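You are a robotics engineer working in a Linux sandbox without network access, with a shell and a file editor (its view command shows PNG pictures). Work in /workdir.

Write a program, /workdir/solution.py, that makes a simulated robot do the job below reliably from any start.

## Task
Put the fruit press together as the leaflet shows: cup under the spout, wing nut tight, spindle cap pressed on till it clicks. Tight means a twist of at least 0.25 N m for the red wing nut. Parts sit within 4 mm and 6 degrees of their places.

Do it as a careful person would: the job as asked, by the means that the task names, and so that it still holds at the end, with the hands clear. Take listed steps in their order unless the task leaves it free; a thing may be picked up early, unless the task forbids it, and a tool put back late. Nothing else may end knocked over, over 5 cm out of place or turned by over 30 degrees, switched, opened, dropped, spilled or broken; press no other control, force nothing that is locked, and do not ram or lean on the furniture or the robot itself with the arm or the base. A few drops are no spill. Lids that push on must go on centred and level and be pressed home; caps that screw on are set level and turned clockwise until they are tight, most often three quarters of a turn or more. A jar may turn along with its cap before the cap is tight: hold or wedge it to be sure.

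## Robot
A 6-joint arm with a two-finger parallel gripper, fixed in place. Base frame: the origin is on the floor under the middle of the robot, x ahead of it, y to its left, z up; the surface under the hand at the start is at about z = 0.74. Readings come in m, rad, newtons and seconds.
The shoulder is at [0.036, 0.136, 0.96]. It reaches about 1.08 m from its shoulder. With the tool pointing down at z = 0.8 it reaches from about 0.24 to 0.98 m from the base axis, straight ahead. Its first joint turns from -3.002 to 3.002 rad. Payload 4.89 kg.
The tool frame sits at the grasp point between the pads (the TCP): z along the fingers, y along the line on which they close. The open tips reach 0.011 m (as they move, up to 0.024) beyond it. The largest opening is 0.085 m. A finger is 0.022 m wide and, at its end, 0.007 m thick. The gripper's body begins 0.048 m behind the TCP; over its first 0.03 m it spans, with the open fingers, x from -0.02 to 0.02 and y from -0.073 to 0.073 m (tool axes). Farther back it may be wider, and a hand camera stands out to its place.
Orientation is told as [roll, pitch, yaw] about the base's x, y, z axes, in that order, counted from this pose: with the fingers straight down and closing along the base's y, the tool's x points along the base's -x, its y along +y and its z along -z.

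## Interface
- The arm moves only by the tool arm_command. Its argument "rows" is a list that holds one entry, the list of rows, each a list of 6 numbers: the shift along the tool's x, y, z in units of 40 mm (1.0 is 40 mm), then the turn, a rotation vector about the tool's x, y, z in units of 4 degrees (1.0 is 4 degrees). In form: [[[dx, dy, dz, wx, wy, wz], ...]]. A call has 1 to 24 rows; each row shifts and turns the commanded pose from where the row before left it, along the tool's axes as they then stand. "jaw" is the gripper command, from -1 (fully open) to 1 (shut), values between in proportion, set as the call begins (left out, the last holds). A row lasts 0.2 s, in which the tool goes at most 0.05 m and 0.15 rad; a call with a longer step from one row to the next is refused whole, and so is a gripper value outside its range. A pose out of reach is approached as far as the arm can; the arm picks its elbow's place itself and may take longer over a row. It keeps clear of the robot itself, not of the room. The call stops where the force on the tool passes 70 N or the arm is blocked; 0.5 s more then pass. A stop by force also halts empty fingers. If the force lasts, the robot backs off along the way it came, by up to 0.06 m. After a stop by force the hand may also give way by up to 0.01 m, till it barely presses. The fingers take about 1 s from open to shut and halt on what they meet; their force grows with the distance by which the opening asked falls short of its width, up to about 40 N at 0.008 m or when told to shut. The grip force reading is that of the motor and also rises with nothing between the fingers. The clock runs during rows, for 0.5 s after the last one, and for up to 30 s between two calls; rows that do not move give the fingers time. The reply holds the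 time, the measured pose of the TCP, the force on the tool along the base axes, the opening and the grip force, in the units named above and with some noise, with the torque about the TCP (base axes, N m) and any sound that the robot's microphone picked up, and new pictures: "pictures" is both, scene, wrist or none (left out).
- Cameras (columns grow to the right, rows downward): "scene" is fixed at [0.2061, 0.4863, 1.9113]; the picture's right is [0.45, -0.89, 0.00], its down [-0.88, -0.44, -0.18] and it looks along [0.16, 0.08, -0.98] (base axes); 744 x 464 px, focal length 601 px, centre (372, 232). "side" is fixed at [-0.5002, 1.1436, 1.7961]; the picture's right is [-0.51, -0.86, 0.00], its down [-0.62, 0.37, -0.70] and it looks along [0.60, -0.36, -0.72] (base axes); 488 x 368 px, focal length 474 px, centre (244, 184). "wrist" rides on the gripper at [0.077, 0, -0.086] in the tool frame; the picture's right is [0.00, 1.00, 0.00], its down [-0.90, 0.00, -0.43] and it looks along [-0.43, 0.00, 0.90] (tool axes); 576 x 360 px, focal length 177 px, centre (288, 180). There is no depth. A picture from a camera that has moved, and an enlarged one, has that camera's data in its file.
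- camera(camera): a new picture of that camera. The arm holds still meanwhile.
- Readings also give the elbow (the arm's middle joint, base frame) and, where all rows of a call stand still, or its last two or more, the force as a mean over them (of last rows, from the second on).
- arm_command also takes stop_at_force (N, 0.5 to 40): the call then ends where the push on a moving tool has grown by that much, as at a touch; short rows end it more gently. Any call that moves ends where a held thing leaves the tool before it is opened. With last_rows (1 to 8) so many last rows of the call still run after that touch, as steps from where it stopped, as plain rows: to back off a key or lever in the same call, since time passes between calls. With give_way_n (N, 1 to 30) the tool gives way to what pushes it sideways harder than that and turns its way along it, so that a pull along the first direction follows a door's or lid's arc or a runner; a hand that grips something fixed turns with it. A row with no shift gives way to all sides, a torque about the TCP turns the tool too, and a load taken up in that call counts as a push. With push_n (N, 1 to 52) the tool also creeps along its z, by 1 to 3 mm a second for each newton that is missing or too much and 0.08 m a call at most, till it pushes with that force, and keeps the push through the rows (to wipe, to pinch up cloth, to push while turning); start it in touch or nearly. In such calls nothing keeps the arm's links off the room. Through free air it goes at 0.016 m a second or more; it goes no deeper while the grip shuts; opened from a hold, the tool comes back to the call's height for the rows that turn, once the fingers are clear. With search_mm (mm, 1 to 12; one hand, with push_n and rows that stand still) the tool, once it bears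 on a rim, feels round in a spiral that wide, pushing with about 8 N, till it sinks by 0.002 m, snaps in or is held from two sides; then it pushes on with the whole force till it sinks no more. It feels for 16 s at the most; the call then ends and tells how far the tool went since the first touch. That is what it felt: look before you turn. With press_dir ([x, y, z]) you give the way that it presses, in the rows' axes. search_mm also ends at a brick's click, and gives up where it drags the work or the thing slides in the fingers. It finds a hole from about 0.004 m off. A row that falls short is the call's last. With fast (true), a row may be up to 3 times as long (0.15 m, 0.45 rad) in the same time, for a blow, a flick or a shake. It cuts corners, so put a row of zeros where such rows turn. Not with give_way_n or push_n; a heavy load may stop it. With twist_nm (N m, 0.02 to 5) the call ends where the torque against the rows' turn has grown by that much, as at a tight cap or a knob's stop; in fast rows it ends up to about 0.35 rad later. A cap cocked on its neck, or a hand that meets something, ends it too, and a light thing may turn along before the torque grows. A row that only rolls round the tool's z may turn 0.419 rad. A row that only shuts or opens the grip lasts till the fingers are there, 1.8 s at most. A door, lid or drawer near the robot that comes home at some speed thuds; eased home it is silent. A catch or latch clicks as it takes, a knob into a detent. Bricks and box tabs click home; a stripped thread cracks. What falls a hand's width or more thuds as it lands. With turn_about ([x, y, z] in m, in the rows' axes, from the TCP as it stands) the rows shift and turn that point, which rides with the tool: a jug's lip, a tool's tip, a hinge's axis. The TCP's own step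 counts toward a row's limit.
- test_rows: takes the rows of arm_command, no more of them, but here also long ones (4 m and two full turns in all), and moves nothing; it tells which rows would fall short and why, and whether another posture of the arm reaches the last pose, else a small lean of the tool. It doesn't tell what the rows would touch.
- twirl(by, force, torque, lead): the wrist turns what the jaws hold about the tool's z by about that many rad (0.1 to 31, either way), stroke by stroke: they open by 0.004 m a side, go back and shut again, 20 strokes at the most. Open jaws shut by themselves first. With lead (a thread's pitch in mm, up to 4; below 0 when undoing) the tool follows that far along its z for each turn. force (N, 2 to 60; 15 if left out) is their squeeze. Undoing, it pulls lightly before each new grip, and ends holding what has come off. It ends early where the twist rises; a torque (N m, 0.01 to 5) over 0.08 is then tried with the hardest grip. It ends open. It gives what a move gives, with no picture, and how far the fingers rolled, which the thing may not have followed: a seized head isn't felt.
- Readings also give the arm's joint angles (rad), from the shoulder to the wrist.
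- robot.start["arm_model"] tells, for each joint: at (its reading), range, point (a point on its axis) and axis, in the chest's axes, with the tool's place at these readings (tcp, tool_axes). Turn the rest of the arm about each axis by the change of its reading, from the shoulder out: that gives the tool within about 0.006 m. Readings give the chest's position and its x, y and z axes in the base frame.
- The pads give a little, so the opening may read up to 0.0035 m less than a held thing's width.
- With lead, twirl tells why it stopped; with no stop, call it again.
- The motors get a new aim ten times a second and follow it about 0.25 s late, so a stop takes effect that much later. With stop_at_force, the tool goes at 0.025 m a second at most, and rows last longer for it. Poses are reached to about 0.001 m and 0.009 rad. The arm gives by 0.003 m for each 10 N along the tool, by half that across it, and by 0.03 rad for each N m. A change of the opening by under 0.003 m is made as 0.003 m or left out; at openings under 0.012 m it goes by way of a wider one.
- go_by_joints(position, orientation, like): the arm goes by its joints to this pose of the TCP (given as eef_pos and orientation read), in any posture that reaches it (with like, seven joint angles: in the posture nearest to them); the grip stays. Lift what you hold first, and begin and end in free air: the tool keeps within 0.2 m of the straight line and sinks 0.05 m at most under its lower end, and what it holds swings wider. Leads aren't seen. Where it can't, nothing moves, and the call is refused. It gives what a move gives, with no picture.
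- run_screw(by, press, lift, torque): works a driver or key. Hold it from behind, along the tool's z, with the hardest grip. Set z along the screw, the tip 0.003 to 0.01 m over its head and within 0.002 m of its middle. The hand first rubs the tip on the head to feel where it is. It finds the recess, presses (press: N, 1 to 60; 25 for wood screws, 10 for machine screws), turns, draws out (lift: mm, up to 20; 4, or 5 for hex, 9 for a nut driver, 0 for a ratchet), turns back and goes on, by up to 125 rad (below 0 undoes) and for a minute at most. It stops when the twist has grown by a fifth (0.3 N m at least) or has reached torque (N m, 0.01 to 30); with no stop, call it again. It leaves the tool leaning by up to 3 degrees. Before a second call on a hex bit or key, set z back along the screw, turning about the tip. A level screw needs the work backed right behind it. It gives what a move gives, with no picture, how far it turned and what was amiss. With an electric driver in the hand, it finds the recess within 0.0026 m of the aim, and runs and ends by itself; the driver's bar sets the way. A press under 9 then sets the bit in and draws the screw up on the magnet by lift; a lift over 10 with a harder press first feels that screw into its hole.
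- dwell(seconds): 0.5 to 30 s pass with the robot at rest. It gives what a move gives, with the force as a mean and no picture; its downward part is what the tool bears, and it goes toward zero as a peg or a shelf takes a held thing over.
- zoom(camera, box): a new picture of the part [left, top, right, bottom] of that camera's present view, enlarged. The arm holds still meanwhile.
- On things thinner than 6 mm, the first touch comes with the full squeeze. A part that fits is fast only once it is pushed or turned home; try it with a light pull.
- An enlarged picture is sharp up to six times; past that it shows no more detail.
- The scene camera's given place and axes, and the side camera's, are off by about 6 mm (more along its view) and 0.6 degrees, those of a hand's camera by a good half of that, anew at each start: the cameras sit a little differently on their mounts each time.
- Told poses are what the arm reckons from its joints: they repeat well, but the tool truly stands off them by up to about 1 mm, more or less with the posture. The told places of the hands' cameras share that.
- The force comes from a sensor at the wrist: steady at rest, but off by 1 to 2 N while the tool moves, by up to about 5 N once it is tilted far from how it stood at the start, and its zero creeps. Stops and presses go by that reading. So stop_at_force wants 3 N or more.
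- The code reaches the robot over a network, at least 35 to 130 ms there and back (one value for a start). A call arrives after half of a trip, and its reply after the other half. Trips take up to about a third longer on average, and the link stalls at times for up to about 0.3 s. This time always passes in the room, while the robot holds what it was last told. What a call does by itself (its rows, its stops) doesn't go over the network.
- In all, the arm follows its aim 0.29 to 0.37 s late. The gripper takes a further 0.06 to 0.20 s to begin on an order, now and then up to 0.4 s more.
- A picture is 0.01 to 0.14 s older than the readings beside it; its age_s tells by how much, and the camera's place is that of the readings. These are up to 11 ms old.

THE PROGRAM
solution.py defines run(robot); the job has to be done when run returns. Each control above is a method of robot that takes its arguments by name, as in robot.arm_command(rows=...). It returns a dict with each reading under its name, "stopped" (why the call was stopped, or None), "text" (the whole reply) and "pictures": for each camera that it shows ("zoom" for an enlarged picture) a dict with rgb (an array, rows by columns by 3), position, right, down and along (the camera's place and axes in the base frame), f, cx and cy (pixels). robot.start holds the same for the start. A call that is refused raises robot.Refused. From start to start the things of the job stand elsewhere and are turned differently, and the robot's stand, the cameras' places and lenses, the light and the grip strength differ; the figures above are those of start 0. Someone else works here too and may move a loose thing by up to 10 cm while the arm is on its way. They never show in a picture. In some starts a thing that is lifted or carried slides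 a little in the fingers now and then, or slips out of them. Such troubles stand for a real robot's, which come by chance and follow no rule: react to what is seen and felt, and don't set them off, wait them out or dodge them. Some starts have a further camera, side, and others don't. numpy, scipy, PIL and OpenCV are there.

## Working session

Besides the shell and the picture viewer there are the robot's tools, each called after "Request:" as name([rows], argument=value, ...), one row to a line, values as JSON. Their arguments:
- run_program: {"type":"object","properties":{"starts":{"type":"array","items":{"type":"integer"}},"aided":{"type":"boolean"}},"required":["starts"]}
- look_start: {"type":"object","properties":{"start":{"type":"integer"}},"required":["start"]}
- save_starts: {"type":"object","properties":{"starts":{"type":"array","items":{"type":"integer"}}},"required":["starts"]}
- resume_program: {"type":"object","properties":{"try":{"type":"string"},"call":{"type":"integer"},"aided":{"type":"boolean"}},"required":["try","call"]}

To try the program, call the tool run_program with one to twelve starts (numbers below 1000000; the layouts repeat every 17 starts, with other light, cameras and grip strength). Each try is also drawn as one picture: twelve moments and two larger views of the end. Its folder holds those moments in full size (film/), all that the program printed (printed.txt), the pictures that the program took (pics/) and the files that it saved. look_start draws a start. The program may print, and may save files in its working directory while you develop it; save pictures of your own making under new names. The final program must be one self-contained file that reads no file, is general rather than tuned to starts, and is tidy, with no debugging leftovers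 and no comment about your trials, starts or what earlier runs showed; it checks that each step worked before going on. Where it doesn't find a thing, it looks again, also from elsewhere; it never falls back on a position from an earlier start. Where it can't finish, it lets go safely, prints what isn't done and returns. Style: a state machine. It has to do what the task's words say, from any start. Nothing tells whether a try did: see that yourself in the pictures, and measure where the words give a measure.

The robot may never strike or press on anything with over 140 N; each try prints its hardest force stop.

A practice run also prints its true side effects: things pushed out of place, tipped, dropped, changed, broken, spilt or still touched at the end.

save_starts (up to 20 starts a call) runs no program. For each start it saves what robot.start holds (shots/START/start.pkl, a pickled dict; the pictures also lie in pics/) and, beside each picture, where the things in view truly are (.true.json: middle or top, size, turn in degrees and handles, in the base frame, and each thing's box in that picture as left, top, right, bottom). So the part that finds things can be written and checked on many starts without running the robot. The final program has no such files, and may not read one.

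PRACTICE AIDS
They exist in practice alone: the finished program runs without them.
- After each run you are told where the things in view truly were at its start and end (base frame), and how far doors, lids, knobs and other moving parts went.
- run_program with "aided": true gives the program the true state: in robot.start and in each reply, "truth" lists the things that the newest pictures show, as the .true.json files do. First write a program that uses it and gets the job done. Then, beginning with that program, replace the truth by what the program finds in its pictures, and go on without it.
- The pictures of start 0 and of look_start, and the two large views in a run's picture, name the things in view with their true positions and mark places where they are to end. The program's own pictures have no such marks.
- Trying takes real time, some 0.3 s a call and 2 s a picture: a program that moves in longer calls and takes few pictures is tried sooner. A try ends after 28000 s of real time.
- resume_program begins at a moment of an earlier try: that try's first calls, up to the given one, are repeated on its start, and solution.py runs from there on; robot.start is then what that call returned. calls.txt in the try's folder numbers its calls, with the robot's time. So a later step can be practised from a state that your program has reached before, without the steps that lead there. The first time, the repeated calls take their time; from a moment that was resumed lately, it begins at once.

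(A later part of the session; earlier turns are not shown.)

```bash
cd /workdir && cat src/50_planning.py src/60_arm.py src/65_world.py
```

```text
# ---------------------------------------------------------------- planning

# How the hand holds a part: the tool's pose in the part's frame, the pinch, and how far the tool leans.
Hold = namedtuple('Hold', 'tool pinch pitch')
LET_GO = 3.5
LEANS = np.radians([0, 15, 30, 45])


def hand_at(tool, opening):
    return Thing(hand_shape(round(opening)), tool)


def room(tool, opening, things, load=None, within=25):
    """The least room that the hand, the arm and a held thing (placed in the tool's frame) have among the things."""
    joints = posture(tool).joints
    links = [np.linspace(a, b + 15 * unit(b - a), 14) for a, b in zip(joints, joints[1:])]
    limbs = (np.vstack(links[:2]), WRIST_RADIUS), (np.vstack(links[2:]), FOREARM_RADIUS)
    moving = [hand_at(tool, opening)] + ([load.at(tool @ load.place)] if load else [])
    least = min([axis[:, 2].min() - radius for axis, radius in limbs] + [part.corners[:, 2].min() for part in moving]) - TABLE
    for thing in things:
        least = min([least] + [thing.distance(axis, within + radius) - radius for axis, radius in limbs]
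                    + [part.apart(thing, within) for part in moving])
    return least


def holds(thing, pinches, lean):
    """The holds that lean so far on the thing."""
    for pinch, pitch, flip in itertools.product(pinches, {-lean, lean}, (1, -1)):
        down = carry(pose(turn=pitch * pinch.across), pinch.down)
        corner = max(10 * np.cos(pitch) + 8.5 * abs(np.sin(pitch)), 7.5 * np.cos(pitch) + 11 * abs(np.sin(pitch)))
        pad_middle = pinch.tip - corner * pinch.down
        tool = frame(pad_middle - (fingertip(pinch.width) - 10) * down, flip * pinch.across, down)
        if not thing.tipped or hand_at(thing.place @ tool, pinch.width + 2).apart(thing, 1) > -0.5:
            yield Hold(tool, pinch, pitch)


def awkwardness(tool, opening, lift, things, tightest=0.3):
    """What it costs to put the hand there and to lift it so high; infinite if it has less room than the tightest."""
    if not (reachable(tool) and reachable(shifted(tool, lift * Z))):
        return np.inf
    free, arm = np.inf, posture(tool)
    for up in np.arange(0, lift, 20):
        free = min(free, room(shifted(tool, up * Z), opening, things, within=15))
        if free < tightest:
            return np.inf
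    return 6 / (max(free, 0) + 1) + max(0, arm.stretch - 760) / 40 + 0.2 * abs(arm.roll)


def takeable(thing, things, leans=LEANS):
    return any(awkwardness(thing.place @ hold.tool, hold.pinch.opening, 25, things) < np.inf
               for lean in leans for hold in holds(thing, thing.pinches, lean))


def best_hold(thing, pinches, goals, hover, things, leans=LEANS):
    """The least awkward hold that serves both where the thing lies and at one of the goals, with that goal."""
    options = []
    for lean in leans:
        costs = {}
        for hold in holds(thing, pinches, lean):
            tool = thing.place @ hold.tool
            snags = sum(distance < 40 and angle < 0.5 for distance, angle in (gap(tool, snag) for snag in thing.snags))
            cost = 6 * abs(hold.pitch) + 2.5 * snags + awkwardness(tool, hold.pinch.opening, 25, things)
            for goal in goals if cost < np.inf else ():
                key = tuple(np.round(goal @ hold.tool, 2).ravel())
                if key not in costs:
                    costs[key] = awkwardness(goal @ hold.tool, hold.pinch.width + LET_GO, hover, things, -1.2)
                options.append((cost + costs[key], hold, goal))
        cost, hold, goal = min(options, key=lambda option: option[0], default=(np.inf, None, None))
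        if cost < 6 * lean + 4.5:
            break
    return (hold, goal) if cost < np.inf else None


def swing(start, end):
    """Poses along an arc round the shoulder that turn the wrist the way round in which its range allows."""
    first, last = posture(start), posture(end)
    sweep = wrap(last.swing - first.swing)
    twist = first.roll - last.roll
    unswung = turned(turned(end, -twist * Z, end[:3, 3]), -sweep * Z, SHOULDER)
    count = int(max(gap(start, end)[0] / 40, (abs(sweep + twist) + gap(start, unswung)[1]) / 0.14)) + 1
    way = [(between(start, unswung, i / count), i / count) for i in range(count + 1)]
    return [drawn_in(turned(turned(T, share * twist * Z, T[:3, 3]), share * sweep * Z, SHOULDER)) for T, share in way]


def route(start, end, opening, things, load=None):
    """The lowest level way from above one pose to above another that passes clear of the things."""
    lowest = max(start[2, 3], end[2, 3])
    for height in np.arange(lowest, TABLE + 460, 25):
        way = swing(*(shifted(T, (height - T[2, 3]) * Z) for T in (start, end)))
        margins = np.minimum(18, 6 + np.array([min(gap(T, way[0])[0], gap(T, way[-1])[0]) for T in way]) / 4)
        if all(room(T, opening, things, load, 20) > margin for T, margin in zip(way, margins)):
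            return way
    return swing(*(shifted(T, (max(lowest, TABLE + 460) - T[2, 3]) * Z) for T in (start, end)))


def lifted_clear(tool, opening, things, load=None):
    """The pose, drawn within reach and lifted till it is clear of the things."""
    while room(drawn_in(tool), opening, things, load) < 20 and tool[2, 3] < TABLE + 460:
        tool = shifted(tool, 20 * Z)
    return drawn_in(tool)


def vantage(point, height, roll, things):
    """A clear tool pose over a point, at least so high, with the wrist at about that roll."""
    level = frame((*point[:2], height), np.cross(Z, heading(np.arctan2(point[1], point[0]))), -Z)
    return lifted_clear(turned(level, (posture(level).roll - roll) * Z, level[:3, 3]), FULL_OPENING, things)


def sighting_pose(tool, point):
    """The pose, shifted sideways till the camera sees the point along the fingers, and so past what they hold."""
    away = point - carry(tool, CAMERA_MOUNT[:3, 3])
    return shifted(tool, away - tool[:3, 2] * away[2] / tool[2, 2])
# ---------------------------------------------------------------- the robot

STILL = [0.0] * 6
ROW_SECONDS = 0.2
GIVE_PER_NEWTON = 0.55


class Interrupted(Exception):
    """A move didn't get to its end, or a held part was lost."""


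class Arm:
    """Moves the tool by poses. `tool` is where it was last sent, set right by each picture of the wrist camera."""

    def __init__(self, robot):
        self.robot, self.pinched_to, self.sounds = robot, None, ''
        self.note(robot.start)
        self.tool = self.measured

    def note(self, reply):
        self.reply = reply
        axes = Rotation.from_euler('xyz', reply['orientation']) * Rotation.from_rotvec(np.pi * Y)
        self.measured = pose(1000 * np.array(reply['eef_pos']), axes.as_rotvec())
        self.opening = 1000 * reply['grip_width']
        self.force, self.torque = np.array(reply['force']), np.array(reply['wrist_torque'])
        self.sounds += str(reply.get('heard', ''))

    @property
    def holding(self):
        return self.pinched_to is not None and self.opening > self.pinched_to + 1.8

    @property
    def clicked(self):
        return any(word in self.sounds for word in ('snap', 'click'))

    def send(self, rows, **options):
        held = self.holding
        self.note(self.robot.arm_command(rows=[rows], **options))
        if held and not self.holding:
            self.tool = self.measured
            raise Interrupted('the part has left the fingers')

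    def follow(self, way, speed=220, spin=1.6, **options):
        """Goes through the poses at a speed in mm/s and rad/s. A move that feels its way tells if it got there."""
        steps = [self.tool]
        for target in way:
            start = steps[-1]
            distance, angle = gap(start, target)
            rolls = distance < 0.1 and start[:3, 2] @ target[:3, 2] > 0.999999
            turn = ROW_SECONDS * min(spin, 2.0 if rolls or options.get('fast') else 0.72)
            count = int(np.ceil(max(distance / (speed * ROW_SECONDS), angle / turn) - 1e-4))
            steps += [between(start, target, (i + 1) / count) for i in range(count)]
        for first in range(0, len(steps) - 1, 23):
            part = steps[first:first + 24]
            moves = [inverse(a) @ b for a, b in zip(part, part[1:])]
            self.send([[*map(float, T[:3, 3] / 40), *map(float, turn_of(T) / np.radians(4))] for T in moves] + [STILL],
                      **options)
            distance, angle = gap(self.measured, part[-1])
            if self.reply['stopped'] or distance > 8 or angle > 0.06:
                self.tool = self.measured
                if options.keys() & {'stop_at_force', 'twist_nm'}:
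                    return False
                raise Interrupted(self.reply['stopped'] or 'the arm fell short')
            self.tool = part[-1]
        return True

    def move(self, target, **options):
        return self.follow([target], **options)

    def rise(self, height, **options):
        """Straight up, and in toward the robot where the arm is too short for that."""
        count = int(height / 40) + 1
        self.follow([drawn_in(shifted(self.tool, height * (i + 1) / count * Z)) for i in range(count)], **options)

    def travel(self, target, things, load=None):
        """Up, across and down to the target, or as near to it as the arm reaches."""
        way = route(self.tool, target, self.opening, things, load)
        ups = np.arange(0, way[0][2, 3] - self.tool[2, 3], 40)
        downs = np.arange(0, way[0][2, 3] - target[2, 3], 40)[::-1]
        self.follow([drawn_in(shifted(self.tool, up * Z)) for up in ups[1:]] + way
                    + [drawn_in(shifted(target, up * Z)) for up in downs])

    def twist(self, angle, spin, **options):
        """Rolls the tool clockwise, and tells if it got that far."""
        count = min(int(abs(angle) / (spin * ROW_SECONDS)) + 1, 24)
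        self.send([[0, 0, 0, 0, 0, float(angle / count / np.radians(4))]] * count, **options)
        self.tool = shifted(self.tool, (self.measured - self.tool)[2, 3] * Z)
        self.tool = self.tool @ flat(0, 0, 0, yaw_of(inverse(self.tool) @ self.measured))
        return not self.reply['stopped']

    def push_till_click(self, forces):
        """Presses downward with one force after the other till something clicks, and eases off again."""
        for force in forces:
            self.send([STILL] * 6, push_n=force)
            if self.clicked:
                break
        self.send([[0, 0, -(GIVE_PER_NEWTON * force + 5) / 200, 0, 0, 0]] * 5 + [STILL])
        self.tool = self.measured

    def open_to(self, opening):
        self.pinched_to = None
        self.send([STILL], jaw=float(np.interp(opening, (0, 7.6, 20.8, 42.8, FULL_OPENING), (1, 0.8, 0.5, 0, -1))))

    def pinch(self, width, squeeze):
        """Shuts the fingers on a thing, and tells if it is as wide as it should be."""
        self.open_to(width - squeeze)
        self.pinched_to = max(width - squeeze, 0)
        return self.holding and abs(self.opening - width) < 4


class Cameras:
    def __init__(self, robot, arm):
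        self.robot, self.arm = robot, arm
        self.whole = robot.start['pictures']
        self.corrections = {name: np.eye(4) for name in self.whole}
        self.greys = {name: grey_of(picture) for name, picture in self.whole.items()}

    def look(self, name, points=None):
        """A new view from that camera, enlarged to frame the points if there are any."""
        if points is None:
            picture = self.robot.camera(camera=name)['pictures'][name]
        else:
            whole = View(self.whole[name], self.corrections[name], 0)
            if name == 'wrist':
                whole.place = self.arm.tool @ CAMERA_MOUNT @ self.corrections[name]
            pixels = whole.project(points).clip(0, whole.size)
            size = whole.size * np.clip((np.ptp(pixels, axis=0) / whole.size).max(), 0.3, 1)
            corner = np.clip((pixels.min(0) + pixels.max(0) - size) / 2, 0, whole.size - size)
            picture = self.robot.zoom(camera=name, box=[int(v) for v in (*corner, *(corner + size))])['pictures']['zoom']
        if name == 'wrist':
            self.arm.tool = camera_pose(picture) @ inverse(CAMERA_MOUNT)
        return View(picture, self.corrections[name], self.greys[name], [hand_at(self.arm.tool, self.arm.opening)])


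def about(things, margin):
    """Points that frame the things with a margin."""
    corners = np.vstack([thing.corners[::max(1, len(thing.corners) // 100)] for thing in things])
    return np.vstack([corners + margin * heading(a) for a in np.arange(4) * np.pi / 2])
# ---------------------------------------------------------------- what is known of the table

MOVED = 125.0
SLACK = 6.0


class World:
    """The things that have been found, with their places."""

    def __init__(self):
        self.things, self.footprints, self.mirages = [], [], []

    def all_of(self, kind):
        return [thing for thing in self.things if thing.kind is kind]

    def first(self, kind):
        return self.all_of(kind)[0]

    def without(self, *things):
        return [thing for thing in self.things if thing not in things]

    def riders(self, base):
        return [rider for thing in self.things if thing.carrier is base for rider in [thing] + self.riders(thing)]

    def cages_on(self, base):
        return [rider for rider in self.riders(base) if rider.kind is CAGE]

    def put(self, base, place):
        """Notes a new place for a thing and for all that rides on it."""
        move = place @ inverse(base.place)
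        for thing in [base] + self.riders(base):
            thing.place = move @ thing.place

    def take(self, thing):
        self.things = self.without(thing, *self.riders(thing))

    def refute(self, thing):
        """Strikes out a thing that isn't where it was thought to be."""
        self.take(thing)
        self.mirages.append(thing)

    def spot(self, kind, rests, sights, count):
        """Adds the likeliest things of a kind that the views, each with its area, show, till there are so many."""
        def coincide(a, b):
            return np.linalg.norm(a.middle - b.middle) < 15

        slots = RACK_SLOTS if kind is RACK else []
        models = [joined(Thing(kind.shape, rest, kind), [Thing(STAVE.shape, rest @ slot) for slot in slots]) for rest in rests]
        found = [seen for model in models for view, area in sights for seen in detect(view, model, self.things, area)]
        found.sort(key=lambda seen: sum(m.kind is kind and coincide(m, seen.thing) for m in self.mirages) - seen.mark)
        for mark, thing in found:
            free = all(thing.apart(other, 1) > -3 and not coincide(thing, other) for other in self.things)
            if free and mark > LIKELY and len(self.all_of(kind)) < count:
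                thing = Thing(kind.shape, thing.place, kind)
                self.things += [thing] + [Thing(STAVE.shape, thing.place @ slot, STAVE, thing) for slot in slots]
                self.footprints += list(thing.corners[:, :2])

    def sight(self, thing, view, span, radius=0, play=ON_TABLE):
        """The likeliest sighting of a thing within a span of its place and, with a radius, farther off.

        Its own staves count as part of it. Other riders may sit a little off, so they only hide it."""
        riders = self.riders(thing)
        loose = [rider for rider in riders if rider.kind is not STAVE or rider.carrier is not thing]
        own, others = joined(thing, riders, loose), self.without(thing, *riders)
        near = [refined(view, own.at(own.place @ start), others, play, span) for start in play.starts]
        far = detect(view, joined(thing, riders), others, (own.middle, radius), 4) if radius else []
        if loose:
            far = [refined(view, own.at(seen.place), others, play, 3) for _, seen in far if gap(seen.place, thing.place)[0] > 15]
        return likeliest(near + far)

    def locate(self, thing, view, span, radius=0, play=ON_TABLE):
        """Sets right the place of a thing and its riders, and tells if the view shows it."""
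        mark, seen = self.sight(thing, view, span, radius, play)
        if mark > LIKELY:
            self.put(thing, seen.place)
        return mark > LIKELY

    def find(self, thing, view, radius):
        """Finds a thing in a wide view, at its place or moved. The stand's place is known better than such a view tells."""
        mark, seen = self.sight(thing, view, 12)
        if mark < SURE:
            mark, seen = self.sight(thing, view, 12, radius)
        unmoved = thing.kind is STAND and np.linalg.norm(thing.at(seen.place).corners - thing.corners, axis=1).max() < SLACK
        if mark > LIKELY and not unmoved:
            self.put(thing, seen.place)
        return mark > LIKELY

    def confirm(self, thing, view):
        """Makes sure of a thing in passing. A cage hides the stand that bears it, and so has to vouch for it."""
        cages = self.cages_on(thing)
        return self.sight(cages[0], view, 3, play=SEATED).mark > LIKELY if cages else self.find(thing, view, MOVED)

    def centre(self, view):
        """Sets the stand right by the end of its spindle, if that is about where it should be, and the cage on it."""
        stand = self.first(STAND)
        end, riders = Thing(SPINDLE_END, stand.place), self.riders(stand)
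        settle(end, view, riders, UPRIGHT, 3)
        fit([end], [view], riders, UPRIGHT)
        if Outline(view, end, riders).support() < 0.5:
            return False
        self.put(stand, shifted(stand.place, end.middle - carry(stand.place, SPINDLE_END.middle)))
        for cage in self.cages_on(stand):
            self.locate(cage, view, 2, play=SEATED)
        return True

    def watch(self, view, centre):
        """Checks the things round another one, and finds those again that have been moved, also from out of view."""
        for thing in self.without(centre):
            if thing.carrier or thing.kind is LEAFLET or thing.apart(centre, 150) >= 150:
                continue
            if view.shows(view.project(thing.corners)).mean() > 0.7:
                self.confirm(thing, view)
            elif not self.cages_on(thing):
                mark, seen = self.sight(thing, view, 12, MOVED)
                if mark > 1.3 * LIKELY and gap(seen.place, thing.place)[0] > 15:
                    self.put(thing, seen.place)

    def clearings(self, thing, rest, spots, yaws, margin, avoid=()):
        """Places for a thing that rests so, with its middle over one of the spots, on the table and clear of all else."""
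        table = cv2.convexHull(np.float32(self.footprints))
        for spot, yaw in itertools.product(spots, yaws):
            there = thing.at(flat(*spot[:2], 0, yaw) @ rest)
            if (all(cv2.pointPolygonTest(table, corner[:2], True) > -5 for corner in there.corners[::5])
                    and all(there.apart(other, margin + 1) > margin for other in [*self.without(thing), *avoid])):
                yield there.place

    def free_slots(self):
        """The places in the rack where no stave stands."""
        return [slot for rack in self.all_of(RACK) for slot in RACK_SLOTS
                if all(gap(rack.place @ slot, stave.place)[0] > 15 for stave in self.all_of(STAVE))]
```

```bash
cd /workdir && sed -n 1,330p src/70_job.py
```

```text
# ---------------------------------------------------------------- the job

GENTLY, FIRMLY = dict(stop_at_force=5), dict(stop_at_force=8)
YIELDING = dict(FIRMLY, give_way_n=1.5)


class Step(NamedTuple):
    """A step of the leaflet or, without a name, a move that prepares one."""
    name: str
    kind: Kind
    base: Kind                  # the part that this one is set on; None for the table
    place: np.ndarray           # its place on that one
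    hover: float                # how high above that place it waits to be lined up
    short: float = 15           # how far short of it it may come to rest
    nudge: tuple = (0.9, 0)     # by how much it is shifted and turned where it catches
    aim: np.ndarray = 0 * X     # how far beside its place it is aimed
    slant: np.ndarray = 0 * X   # the slant of its way down
    feel: dict = GENTLY         # how the hand feels its way down
    pinch: Pinch = None         # a pinch that alone fits its place, but is too slight for a long way
    halt: np.ndarray = None     # where, from its place, it is then set down first to be taken by that pinch


STEPS = [Step('cup', CUP, STAND, flat(124, 0, 16), 93, 4, (1.5, 0), aim=1.2 * X),
         Step('pan', PAN, STAND, flat(0, 0, 80), 142, 10, (0.9, 0.018), feel=YIELDING),
         Step('cage', CAGE, PAN, flat(0, 0, 4), 34, 5, (1.2, 0)),
         *[Step(f'stave {i + 1}', STAVE, CAGE, flat(0, 0, 0, i * np.pi / 5) @ flat(STAVE_CIRCLE, 0, 0, np.pi / 2), 76, 7, (2, 0))
           for i in range(10)],
         *[Step(f'board {i + 1}', BOARD, PAN, flat(0, 0, 4, i * np.pi), 96, -1.5, (0.9, 0.02), (0.9, 0, 4), -0.035 * X,
                pinch=BOARD_TOOTH, halt=flat(24, 0, 88)) for i in range(2)],
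         *[Step(f'block {i + 1}', BLOCK, PAN, flat(0, y, 40), 100, 3.5, (1.2, 0.025)) for i, y in enumerate((20, -20))],
         Step('plate', PLATE, STAND, flat(0, 0, 158), 63, 6),
         Step('wing nut', NUT, STAND, flat(0, 0, 182.5), 39, 13.5, feel=YIELDING),
         Step('cap', CAP, STAND, flat(0, 0, 202.5), 20, 4.5, feel=FIRMLY)]

ROUND_SPINDLE = PAN, BOARD, BLOCK, PLATE, NUT, CAP
FREE_WAYS = {CUP: X + Y, BLOCK: X}      # the axes along which its seat leaves a part free to slide
INVENTORY = {STAND: 1, RACK: 1, LEAFLET: 1, PAN: 1, CAGE: 1, CUP: 1, PLATE: 1, NUT: 1, BOARD: 2, BLOCK: 2, CAP: 1,
             STAVE: 10}
OVER_ALL = TABLE + SPINDLE_TOP + 18
OVER_LOOSE = TABLE + 105
EASY_REACH = 815.0
LEG = 38.0
IN_HOOP = 52.0
STROKE_END = 2.7
TIGHT = 0.45


class GiveUp(Exception):
    """The job can't be finished."""


def reach_of(point):
    return np.linalg.norm((point - SHOULDER)[:2])


def threaded(part):
    """Whether the part is the nut, and on the spindle."""
    return part.kind is NUT and part.carrier is not None


def play_of(part):
    return THREADED if threaded(part) else SEATED if part.carrier else ON_TABLE


def nudges(step):
    """Small shifts and turns of a part that catches, the smallest first."""
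    shift, turn = step.nudge
    ways = [(shift, 0, 0), (0, shift, 0), (0, -shift, 0), (-shift, 0, 0)] + ([(0, 0, turn), (0, 0, -turn)] if turn else [])
    return [flat(size * x, size * y, 0, size * yaw) for size in (1, 2) for x, y, yaw in ways]


def next_leg(step, part):
    """The step or, if it has a halt that the part hasn't come to yet, the move to there."""
    return step if step.halt is None or part.carrier else Step('', step.kind, step.base, step.place @ step.halt, 20, 6)


class Job:
    """A state machine: each state is a method that returns the next state, or None at the end."""

    def __init__(self, robot):
        self.robot, self.arm, self.world = robot, Arm(robot), World()
        self.cameras = Cameras(robot, self.arm)
        self.mishaps = Interrupted, robot.Refused, ValueError, IndexError
        self.fitted, self.tries, self.calibrated = {}, Counter(), False
        self.step = self.part = self.hold = self.goal = self.load = self.lost_at = None
        scene = camera_pose(robot.start['pictures']['scene'])
        aim = scene[:3, 3] + scene[:3, 2] * (TABLE - scene[2, 3]) / scene[2, 2]
        self.bearing = np.arctan2(aim[1], aim[0])

    def run(self):
        state = self.survey
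        while state:
            try:
                state = state()
            except self.mishaps:
                state = self.recover
            except GiveUp as reason:
                print(f'Giving up: {reason}.')
                state = self.abandon

    def count(self, what, most):
        self.tries[what] += 1
        if self.tries[what] > most:
            raise GiveUp(f'{what} too often')

    def seat(self, step=None):
        step = step or self.step
        return self.world.first(step.base).place @ step.place if step.base else step.place

    def goals(self, step):
        """The places, all alike, at which a step aims its part."""
        turns = step.kind.turns or 12
        return [self.seat(step) @ pose(step.aim, 2 * np.pi * i / turns * Z) for i in range(turns)]

    def home(self):
        """The place at which the part is to end."""
        return self.seat() @ pose(turn=yaw_of(self.goal) * Z)

    def at_home(self):
        """Whether the part is seen at its place."""
        offset = inverse(self.home()) @ self.part.place
        if threaded(self.part):
            return np.linalg.norm(offset[:3, 3]) < 4 and tilt_of(offset) < 0.07
        if np.linalg.norm(offset[:3, 3] * FREE_WAYS.get(self.part.kind, 0)) > 2.1 + 0.3 * self.tries['slid the part']:
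            return False
        return np.linalg.norm(offset[:3, 3]) < 5.5 and np.linalg.norm(turn_of(offset)) < 0.09

    def target(self, above, aside=np.eye(4)):
        """The tool pose that puts the held part so high above its goal."""
        return shifted(self.seat() @ self.goal @ aside @ pose(above * self.step.slant) @ inverse(self.load.place), above * Z)

    def height(self):
        """How high the held part is above its goal."""
        return self.arm.measured[2, 3] - self.target(0)[2, 3]

    def over(self, place, height=0.0):
        """The pose from which the hand looks at the part at that place: clear above it, and at least so high."""
        tool = place @ self.hold.tool
        lowest = hand_at(tool, self.hold.pinch.width).corners[:, 2].min()
        lift = max(self.part.at(place).corners[:, 2].max() + 25, height) - lowest
        return drawn_in(tool @ pose(lift / tool[2, 2] * Z))

    def look(self, things, margin, camera='wrist'):
        view = self.cameras.look(camera, about(things, margin))
        view.screens += [self.load.at(self.arm.tool @ self.load.place)] if self.load else []
        return view

    def lower(self, floor, aside):
        """Lowers the part till it bears on something, in legs, between which a picture sets the hand's drift right."""
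        while True:
            level = self.height() - LEG
            last = level < floor + 24
            if not self.arm.move(self.target(floor if last else level, aside), speed=9, **self.step.feel) or last:
                print('   short %.1f' % self.height(), fmt(aside))
                return self.height()
            self.cameras.look('wrist')

    def work_down(self, floor, enough):
        """Lowers the part and, where it catches before it is low enough, nudges it one way after the other.

        Tells the heights at which it has stopped since it last got on."""
        arm, aside, untried = self.arm, np.eye(4), nudges(self.step)
        self.count('lowered the part', 16)
        heights = [self.lower(floor, aside)]
        for _ in range(24):
            if heights[-1] <= enough or not untried:
                break
            trial = aside @ untried.pop(0)
            arm.follow([shifted(arm.tool, 5 * Z), self.target(heights[-1] + 5, trial)], speed=15)
            heights.append(self.lower(floor, trial))
            if heights[-1] < min(heights[:-1]) - 4:
                aside, untried, heights = trial, nudges(self.step), heights[-1:]
        return heights

    def let_go(self, place):
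        """Opens the fingers as far as there is room, notes the part at that place and rises clear of it."""
        arm, world, part, pinch = self.arm, self.world, self.part, self.hold.pinch
        openings = np.linspace(pinch.opening, pinch.width + LET_GO, 4)
        arm.open_to(next((opening for opening in openings if room(arm.tool, opening, world.things) > 3), openings[-1]))
        part.place, part.carrier, self.load = place, self.step.base and world.first(self.step.base), None
        world.things.append(part)
        arm.rise(max(self.over(place)[2, 3] - arm.tool[2, 3], 0), speed=50)

    def park(self, side):
        """Takes the arm out of the fixed cameras' way."""
        spot = SHOULDER + 500 * heading(self.bearing + 0.9 * side)
        self.arm.travel(vantage(spot, TABLE + 330, 0, self.world.things), self.world.things, self.load)

    def sights(self):
        """One set of views of the table after the other, each view with its area, and the kinds to seek in them."""
        cameras, things = self.cameras, self.world.things
        centres = [760 * heading(self.bearing + side) + TABLE * Z for side in (-0.42, 0, 0.42)]
        parts = [kind for kind in INVENTORY if kind is not LEAFLET]
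        for side, camera in itertools.product((-1, 1), ('scene', 'side')):
            if camera in cameras.whole:
                self.park(side)
                whole = cameras.look(camera)
                yield [(whole, (centres[1], 650))], [STAND, RACK]
                yield [(whole, (1070 * heading(self.bearing), 330))], [LEAFLET]
                yield [(cameras.look(camera, [centre + 370 * heading(a) for a in range(6)]), (centre, 340))
                       for centre in centres], parts
        for roll, centre in itertools.product((0, 2.5), centres):
            self.arm.travel(vantage(centre, TABLE + 400, roll, things), things)
            yield [(cameras.look('wrist'), (centre, 340))], parts

    def seek(self, thing):
        """Looks from other places for a thing that wasn't where it was thought to be. Tells if it is found."""
        world = self.world
        for roll in -1.5, 1.5:
            self.arm.travel(vantage(thing.middle, TABLE + 400, roll, world.things), world.things, self.load)
            if world.find(thing, self.look([thing], 200), 1.5 * MOVED):
                return True
        self.park(-1)
        return world.find(thing, self.look([thing], 200, 'scene'), 1.5 * MOVED)

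    def plan(self, step, part, others):
        """The hold and the goal with which the part gets from where it is to the step's place, if there are any."""
        pinches = [step.pinch] if step.pinch else part.pinches
        if threaded(part):
            turn = flat(0, 0, 0, yaw_of(inverse(self.seat(step)) @ part.place))
            return best_hold(part, pinches, [self.seat(step) @ turn], 25, others, [0])
        return best_hold(part, pinches, self.goals(step), step.hover, others)

    def adopt(self, step, part):
        """Takes up a step with that part, if some hold suits both ends of the part's way."""
        plan = self.plan(step, part, self.world.without(part))
        if plan:
            self.step, self.part, (self.hold, goal) = step, part, plan
            self.goal = inverse(self.seat()) @ goal
        return bool(plan)

    def asides(self, part, rest, avoid=()):
        """Moves that set a part aside so that it rests thus, the nearest first. A stave stands only in the rack."""
        world = self.world
        if part.kind is STAVE and tilt_of(rest) < 0.1:
            return (Step('', STAVE, RACK, slot, 32, 7, (2, 0)) for slot in world.free_slots())
        spots = [SHOULDER + r * heading(self.bearing + a) for r in range(520, 840, 40) for a in np.arange(-0.9, 0.9, 0.06)]
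        spots.sort(key=lambda spot: np.linalg.norm((spot - part.middle)[:2]))
        yaws = yaw_of(part.place) + np.array([0, 1, -1, 2, -2, 3, -3, 4]) * np.pi / 4
        places = world.clearings(part, rest, spots, yaws[:8 if part.kind.turns or part.tipped else 1], 35, avoid)
        return (Step('', part.kind, None, place, 20) for place in places)

    def adopt_detour(self, part, step=None, avoid=()):
        """Takes up setting a part upright at a handy place, one from which it can be fitted if a step is named."""
        others = self.world.without(part)
        avoid = [*avoid, Thing(BUILT_UP, self.world.first(STAND).place)]
        moves = self.asides(part, part.kind.righted if part.tipped else part.kind.rests[0], avoid)
        for move in itertools.islice(moves, 120 if takeable(part, others) else 0):
            there = part.at(self.seat(move))
            if (self.plan(move, part, others) and takeable(there, others + avoid, [0])
                    and (not step or self.plan(next_leg(step, there), there, others))):
                return self.adopt(move, part)
        return False

    def adopt_turning(self, part):
        """Takes up laying a part that has tipped over where, and the way round in which, the hand can right it."""
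        others = self.world.without(part)
        for move in itertools.islice(self.asides(part, part.kind.rests[-1]), 400 if takeable(part, others) else 0):
            there = part.at(move.place)
            if (takeable(there, others, LEANS[-1:]) and self.plan(move, part, others) and any(
                    self.plan(then, there, others) for then in itertools.islice(self.asides(there, part.kind.righted), 16))):
                return self.adopt(move, part)
        return False

    def adopt_stand_shift(self, way=None):
        """Takes up dragging the stand that way, else within easy reach, or first setting aside what lies in its path."""
        world, stand = self.world, self.world.first(STAND)
        way = SHOULDER - stand.place[:3, 3] if way is None else way
        distance = max(44, reach_of(stand.place[:3, 3]) - EASY_REACH + 12)
        moves = [distance * heading(np.arctan2(way[1], way[0]) + a) for a in (0, 0.3, -0.3, 0.6, -0.6)]
        for place in world.clearings(stand, STAND.rests[0], [stand.middle + move for move in moves], [yaw_of(stand.place)], 10):
            if self.adopt(Step('', STAND, None, place, 25), stand):
                return True
        for there in (stand.at(shifted(stand.place, move)) for move in moves):
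            blockers = [thing for thing in world.without(stand) if thing.apart(there, 11) <= 10]
            if all(t.kind.pinches for t in blockers) and any(self.adopt_detour(t, avoid=[there]) for t in blockers):
                return True
        return False

    def adopt_forethought(self):
        """Takes up moving a part that the hand could no longer take with the press built up beside it."""
        world, stand = self.world, self.world.first(STAND)
        lasting = [thing for thing in world.things if not thing.kind.pinches] + [stand, Thing(BUILT_UP, stand.place)]
        late = [part for kind in ROUND_SPINDLE[1:] + (CAGE,) for part in world.all_of(kind)]
        return any(self.adopt_detour(part) or self.adopt_clearance(part) for part in late if not takeable(part, lasting))

    def adopt_clearance(self, part):
        """Takes up moving a loose thing that keeps the hand from a part."""
        def adopt_move(thing):
            if thing.kind is STAND:
                return self.adopt_stand_shift(thing.middle - part.middle)
            return self.adopt_detour(thing, avoid=[part.at(part.place)])

        world = self.world
        loose = [thing for thing in world.without(part) if thing.kind.pinches and not (thing.carrier or world.riders(thing))]
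        near = sorted((thing for thing in loose if thing.apart(part, 90) < 90), key=lambda thing: thing.apart(part, 90))
        return not takeable(part, world.without(part)) and any(
            takeable(part, world.without(part, thing)) and adopt_move(thing) for thing in near)

    # The states.

    def survey(self):
        """Finds the things that aren't known."""
        def missing():
            return [kind for kind, count in INVENTORY.items() if len(world.all_of(kind)) < count]

        world = self.world
        self.count('searched the table', 3)
        for sights, kinds in self.sights():
            for kind in kinds:
                if kind in missing() and (kind is not STAVE or world.all_of(RACK)):
                    world.spot(kind, kind.rests if self.calibrated else kind.rests[:1], sights, INVENTORY[kind])
            if not missing():
                break
        if not world.all_of(STAND):
            raise GiveUp('the stand is nowhere to be seen')
        return self.choose if self.calibrated else self.calibrate

    def calibrate(self):
        """Looks at the stand from four sides to learn how the wrist camera truly sits on the hand."""
        world, cameras, stand = self.world, self.cameras, self.world.first(STAND)
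        surveyed, views = stand.place, []
        self.arm.open_to(FULL_OPENING)
        for roll, height in itertools.cycle(((-2.3, 360), (-0.8, 270), (0.8, 360), (2.3, 270))):
            self.count('looked at the stand', 14)
            self.arm.travel(vantage(stand.middle, TABLE + height, roll, world.things), world.things)
            before, view = stand.place, self.look([stand], 50)
            world.locate(stand, view, 15, MOVED)
            views = views + [view] if gap(before, stand.place)[0] < 20 else [view]
            if len(views) == 4:
```

```bash
cd /workdir && sed -n 331,660p src/70_job.py
```

```text
                break
        fit([stand], views, world.things, ON_TABLE, (8, 6, 4))
        for _ in range(3):
            move = fit([stand], views, world.things, ON_TABLE, (6, 5, 4, 3, 2, 1.5, 1, 0.8), CAMERA_PLAY)
            cameras.corrections['wrist'] = cameras.corrections['wrist'] @ move
        if min(likeness(view, stand, world.things) for view in views) < LIKELY:
            cameras.corrections['wrist'] = np.eye(4)
            return self.calibrate
        offset = (stand.place - surveyed)[:3, 3]
        if np.linalg.norm(offset) < 25:
            cameras.corrections['scene'] = pose(offset @ camera_pose(cameras.whole['scene'])[:3, :3])
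            for thing in world.without(stand):
                thing.place = shifted(thing.place, offset)
        self.calibrated = True
        return self.choose

    def choose(self):
        """Takes up the leaflet's next step, or first what it takes to make that step possible."""
        world, stand = self.world, self.world.first(STAND)
        pending = [step for step in STEPS if step.name not in self.fitted]
        if not pending:
            return self.finish
        if not self.fitted and self.tries['went for the part'] < 8:
            far = reach_of(stand.place[:3, 3]) > EASY_REACH
            if far and self.adopt_stand_shift() or self.adopt_forethought():
                return self.approach

        step = max((step for step in pending if step.kind is pending[0].kind), key=lambda s: reach_of(self.seat(s)[:3, 3]))
        free = [thing for thing in world.all_of(step.kind) if thing not in self.fitted.values()]
        free.sort(key=lambda thing: (thing is not self.part, reach_of(thing.middle)))
        if not free:
            return self.survey
        if (any(self.adopt(next_leg(step, part), part) for part in free) or any(self.adopt_detour(part, step) for part in free)
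                or any(self.adopt_turning(part) for part in free if part.tipped)
                or any(self.adopt_clearance(part) for part in free) or not self.fitted and self.adopt_stand_shift()):
            return self.approach
        if free[0].carrier or self.tries['looked for the part'] > 2:
            raise GiveUp(f'the {step.kind.name} lies where the hand can\'t take it')
        self.part = free[0]
        return self.inspect

    def approach(self):
        """From above all things, makes sure of the part and of what stands round it."""
        world, part = self.world, self.part
        self.count('went for the part', 14)
        self.arm.open_to(self.hold.pinch.opening)
        self.arm.travel(self.over(part.place, OVER_ALL), world.things)
        expected, base = part.place, part.bottom
        if base.kind is STAND and part.carrier:
            return self.aim
        view = self.look([base], 130)
        if not world.confirm(base, view):
            if not self.seek(base):
                world.refute(base)
            return self.choose if world.all_of(STAND) else self.survey
        world.watch(view, base)
        distance, angle = gap(expected, part.place)
        cramped = awkwardness(part.place @ self.hold.tool, self.hold.pinch.opening, 25, world.without(part)) == np.inf
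        return self.choose if distance > 25 or angle > 0.15 or cramped else self.aim

    def aim(self):
        """Feels its way down to close above the part, and measures its place."""
        arm, part, expected = self.arm, self.part, self.part.place
        part.snags.append(expected @ self.hold.tool)
        arm.move(self.over(expected, OVER_LOOSE))
        if not arm.move(self.over(expected), stop_at_force=6):
            arm.move(self.over(expected, OVER_ALL), speed=80)
            return self.retrieve
        if not self.world.locate(part, self.look([part], 25), 4, play=play_of(part)):
            return self.retrieve if part.carrier or len(part.snags) > 1 else self.approach
        return self.grasp if gap(expected, part.place)[1] < 0.15 else self.choose

    def grasp(self):
        arm, part, pinch = self.arm, self.part, self.hold.pinch
        self.count('gripped the part', 40)
        tool, over = part.place @ self.hold.tool, self.over(part.place)
        way = [between(tool, over, left / gap(over, tool)[0]) for left in (22, 6, 4.5, 3, 1.5, 0)]
        arm.move(way[0], speed=80)
        arm.follow(way[1:], stop_at_force=4)
        if gap(arm.tool, tool)[0] > 3.5 or not arm.pinch(pinch.width, part.kind.squeeze):
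            arm.open_to(pinch.opening)
            arm.move(over, speed=80)
            return self.approach if part.carrier or part.kind is STAND else self.inspect
        part.snags.clear()
        self.world.take(part)
        self.load = part.at(inverse(arm.tool) @ part.place)
        if threaded(part):
            return self.screw
        over_seat = part.carrier and np.linalg.norm((arm.tool - self.target(0))[:2, 3]) < 40
        if part.kind is STAND or over_seat and part.kind in FREE_WAYS and self.height() < 3:
            return self.drag
        if over_seat:
            arm.rise(max(self.step.hover - self.height(), 10), speed=40)
            return self.align
        arm.rise(25, speed=40)
        return self.carry

    def drag(self):
        """Takes some of a part's weight and slides it home: the stand, which is too heavy to carry, or a part on its seat."""
        self.count('slid the part', 6)
        eased = shifted(self.arm.tool, (6 if self.part.kind is STAND else 0.7) * Z)
        slide = (self.home() - self.arm.tool @ self.load.place)[:3, 3] * (X + Y)
        self.arm.follow([eased, shifted(eased, slide)], speed=25, stop_at_force=35 if self.part.kind is STAND else 12)
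        return self.release

    def carry(self):
        """Takes the part to above its goal, and makes sure of what stands there before it goes lower."""
        arm, world, step, expected = self.arm, self.world, self.step, self.seat()
        self.count('carried the part', 12)
        base = step.base and world.first(step.base).bottom
        above = self.target(max(step.hover, OVER_ALL - expected[2, 3] - 10))
        if base and step.kind in ROUND_SPINDLE:
            above = lifted_clear(sighting_pose(above, carry(base.place, SPINDLE_TOP * Z)), arm.opening, world.things, self.load)
        arm.travel(above, world.things, self.load)
        if not base:
            clearing = self.part.at(expected)
            world.watch(self.look([clearing], 130), clearing)
        elif not (step.kind in ROUND_SPINDLE and world.centre(self.look([base], 0))):
            if not (world.confirm(base, self.look([base], 110)) or self.seek(base)):
                raise GiveUp(f'the {base.kind.name} is nowhere to be seen')
            if gap(expected, self.seat())[0] > 1:
                return self.carry
        if gap(arm.tool, self.target(step.hover))[0] > 4:
            arm.travel(self.target(step.hover), world.things, self.load)
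        return self.align

    def align(self):
        """Sees the part in the hand and its seat in one picture, and lines the two up. Where pictures disagree, it averages."""
        arm, world, step = self.arm, self.world, self.step
        for trust in 1, 1, 0.5, 0.4, 0.3:
            view = self.look([self.load.at(arm.tool @ self.load.place), self.part.at(self.seat())], 40)
            view.screens.pop()
            mark, held = in_hand(view, self.part.at(arm.tool @ inverse(self.hold.tool)), arm.tool, arm.opening)
            if mark > LIKELY:
                self.load.place = between(self.load.place, inverse(arm.tool) @ held.place, trust)
            view.screens.append(held)
            if step.base and step.kind not in ROUND_SPINDLE:
                world.locate(world.first(step.base), view, 0, play=SEATED)
            distance, angle = gap(arm.tool, self.target(step.hover))
            arm.move(self.target(step.hover), speed=50, spin=0.3)
            if not step.base or distance < 4 and angle < 0.05:
                break
        return self.shove if step.kind is BOARD and step.name else self.insert

    def shove(self):
        """The cage may stand off centre. So a board stops within the upper hoop and shoves it till it has room all round."""
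        if self.work_down(IN_HOOP, IN_HOOP + 4)[-1] > IN_HOOP + 4:
            return self.withdraw
        self.cameras.look('wrist')
        for angle in 1.26, -1.26, 0:
            self.arm.move(self.target(IN_HOOP, pose(1.5 * heading(angle) - IN_HOOP * self.step.slant)), speed=5, **GENTLY)
        self.arm.move(self.target(IN_HOOP), speed=9)
        return self.insert

    def insert(self):
        """Lowers the part to its seat. If it stops at one height try after try, it has slid in the fingers and is there."""
        step = self.step
        self.arm.sounds = ''
        heights = self.work_down(-12, step.short)
        bottomed = np.ptp(heights) < 2 and heights[-1] < step.short + 6 and self.tries['withdrew the part'] > 1
        if heights[-1] > step.short and not bottomed:
            return self.withdraw
        return {'cup': self.drag, 'wing nut': self.regrip}.get(step.name, self.release)

    def withdraw(self):
        """Takes a part that won't go in back up the way it came."""
        self.count('withdrew the part', 8)
        self.arm.follow([shifted(self.arm.tool, 5 * Z), self.target(self.height() + 5)], speed=15)
        self.arm.move(self.target(self.step.hover + 20), speed=40)
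        return self.carry

    def screw(self):
        """Turns the nut clockwise as far as the wrist goes, following it down. If it jams on its way, undoes it."""
        arm, roll = self.arm, posture(self.arm.tool).roll
        self.count('turned the nut', 30)
        free = arm.twist(STROKE_END - roll, 0.8, push_n=5, twist_nm=0.15)
        print('   short %.1f' % self.height(), posture(arm.tool).roll)
        if not free and self.height() > 3:
            arm.twist(max(-2, -STROKE_END - posture(arm.tool).roll), 0.8)
        elif not free and posture(arm.tool).roll < STROKE_END - 1:
            return self.tighten
        return self.regrip

    def regrip(self):
        """Lets go of the nut on the spindle and turns the wrist back above its wings."""
        self.let_go(self.arm.tool @ self.load.place)
        if not self.adopt(self.step, self.part):
            return self.choose
        self.arm.travel(self.over(self.part.place), self.world.things)
        return self.aim

    def tighten(self):
        """Turns on slowly till the twist is firm. The pads may slip round the hub till they bear on the wings."""
        for _ in range(2):
            if not self.arm.twist(0.58, 0.125, twist_nm=max(TIGHT - self.arm.torque[2], 0.05)):
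                self.let_go(self.arm.tool @ self.load.place)
                return self.check
        return self.regrip

    def press(self):
        """With the shut fingertips, presses on the cap harder and harder till it clicks."""
        arm, cap = self.arm, self.part
        self.count('pressed the cap', 3)
        top = frame(cap.place[:3, 3] + (np.ptp(cap.corners[:, 2]) + fingertip(0)) * Z, unit(arm.tool[:3, 1] * (1, 1, 0)), -Z)
        arm.move(shifted(top, 25 * Z), speed=80)
        if not self.world.locate(cap, self.look([cap], 25), 3, play=SEATED):
            return self.retrieve
        arm.open_to(0)
        arm.move(shifted(top, -5 * Z), speed=12, stop_at_force=3.5)
        arm.push_till_click((15, 25, 35, 45, 52))
        arm.rise(20, speed=40)
        arm.open_to(self.hold.pinch.opening)
        return self.check if arm.clicked else self.press

    def release(self):
        self.let_go(self.home())
        return self.press if self.step.kind is CAP and self.step.name and not self.arm.clicked else self.check

    def check(self):
        """Sees if the part sits at its place."""
        world, step, part = self.world, self.step, self.part
        if not step.name:
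            stands = tilt_of(part.place) < 0.1 and world.locate(part, self.look([part], 60), 8, 40)
            return self.choose if stands else self.retrieve
        mark, seen = let_down(self.look([part], 25), part, world.without(part), play_of(part), 14 * (part.kind is not STAVE))
        part.place = seen.place
        print('   check %.2f' % mark, fmt(inverse(self.home()) @ part.place))
        if mark > LIKELY / 2 and self.at_home():
            return self.tick_off
        return self.grasp if part.kind in FREE_WAYS and mark > LIKELY else self.retrieve

    def tick_off(self):
        """Notes the step as done. Where a part's seat leaves it little play, that tells its place better than a picture."""
        if self.part.kind not in (CAGE, NUT):
            self.part.place = self.home()
        self.fitted[self.step.name] = self.part
        self.tries.clear()
        return self.choose

    def retrieve(self):
        """Looks for a part that has gone astray where it last sat and, if it was over its seat, at and above that."""
        arm, world, part, step, home = self.arm, self.world, self.part, self.step, self.home()
        fell = part.at(part.place if self.lost_at is None else self.lost_at)
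        over_seat = bool(step.name) and np.linalg.norm((fell.place - home)[:2, 3]) < 40
        others = world.without(part)
        world.things[:] = others + [part]
        self.count('lost the part', 12)
        for roll in (0, 2, -2) if over_seat or part.carrier else ():
            arm.travel(vantage(fell.middle, max(OVER_ALL, fell.middle[2] + 140), roll, world.things), world.things)
            view = self.look([part, fell], 130)
            last = let_down(view, part, others, play_of(part), 3)
            caught = let_down(view, part.at(home), others, play_of(part), step.hover) if over_seat else last
            mark, seen = likeliest([last, caught])
            if mark > 1.3 * LIKELY:
                part.place, self.lost_at = seen.place, None
                if seen is not last.thing:
                    part.carrier = world.first(step.base)
                if not (over_seat and part.carrier) or part.kind is NUT or np.linalg.norm((part.place - home)[:2, 3]) > 15:
                    return self.choose
                if self.at_home() and part.kind not in FREE_WAYS:
                    return self.press if part.kind is CAP and not arm.clicked else self.tick_off
                pinch = carry(inverse(home) @ part.place, self.hold.pinch.tip) - self.hold.pinch.tip
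                part.place = shifted(home, pinch[2] * Z)
                arm.open_to(self.hold.pinch.opening)
                arm.travel(self.over(part.place), others)
                return self.check if part.kind in FREE_WAYS and pinch[2] < 3 else self.grasp
        return self.inspect

    def inspect(self):
        """Looks from several sides at a part that fell or couldn't be taken, to learn how it lies and what lies round it."""
        world, part = self.world, self.part
        self.count('looked for the part', 12)
        spot = np.r_[part.at(part.place if self.lost_at is None else self.lost_at).middle[:2], TABLE]
        others, self.lost_at, views = world.without(part), None, []
        for roll in 0, 2.2, -2.2:
            self.arm.travel(vantage(spot, OVER_ALL, roll, others), others)
            views.append(self.cameras.look('wrist', [spot + 170 * heading(a) for a in range(6)]))
            mark, seen = fallen(views[-2:], part, others, (spot, 170)) if views[1:] else (0, None)
            if mark > 1.3 * LIKELY:
                part.place, part.carrier, world.things = seen.place, None, others + [part]
                for view in views:
                    world.watch(view, part)
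                return self.choose
        world.take(part)
        return self.survey

    def recover(self):
        """After a knock or the loss of a part, gets clear and takes stock."""
        arm = self.arm
        self.count('was interrupted', 8)
        if self.load and self.part.kind is STAND:
            return self.release
        if self.load and not arm.holding:
            if np.linalg.norm((arm.tool - self.target(0))[:2, 3]) < 8:
                return self.release
            self.lost_at, self.load = arm.tool @ self.load.place, None
        if self.load and threaded(self.part):
            return self.regrip
        arm.rise(max(TABLE + 300 - arm.tool[2, 3], 0), speed=80)
        if self.lost_at is not None:
            return self.retrieve
        return self.carry if self.load else self.choose if self.calibrated else self.survey

    def abandon(self):
        """Sets down what is in the hand where it came from, unless it stands firm already, and lets go."""
        arm = self.arm
        if self.load and arm.holding:
            with contextlib.suppress(*self.mishaps):
                if not (threaded(self.part) or self.part.kind is STAND):
                    origin = self.part.place @ inverse(self.load.place)
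                    arm.rise(max(TABLE + 300 - arm.tool[2, 3], 0), speed=60)
                    arm.travel(shifted(origin, 30 * Z), self.world.things, self.load)
                    arm.move(shifted(origin, -10 * Z), speed=9, stop_at_force=5)
                self.let_go(arm.tool @ self.load.place)
        return self.finish

    def finish(self):
        """Takes the hand clear of the press and tells what isn't done."""
        with contextlib.suppress(*self.mishaps):
            self.park(-1)
        undone = [step.name for step in STEPS if step.name not in self.fitted]
        print(f'Not fitted: {", ".join(undone)}.' if undone else 'The press is put together.')


def run(robot):
    Job(robot).run()
```

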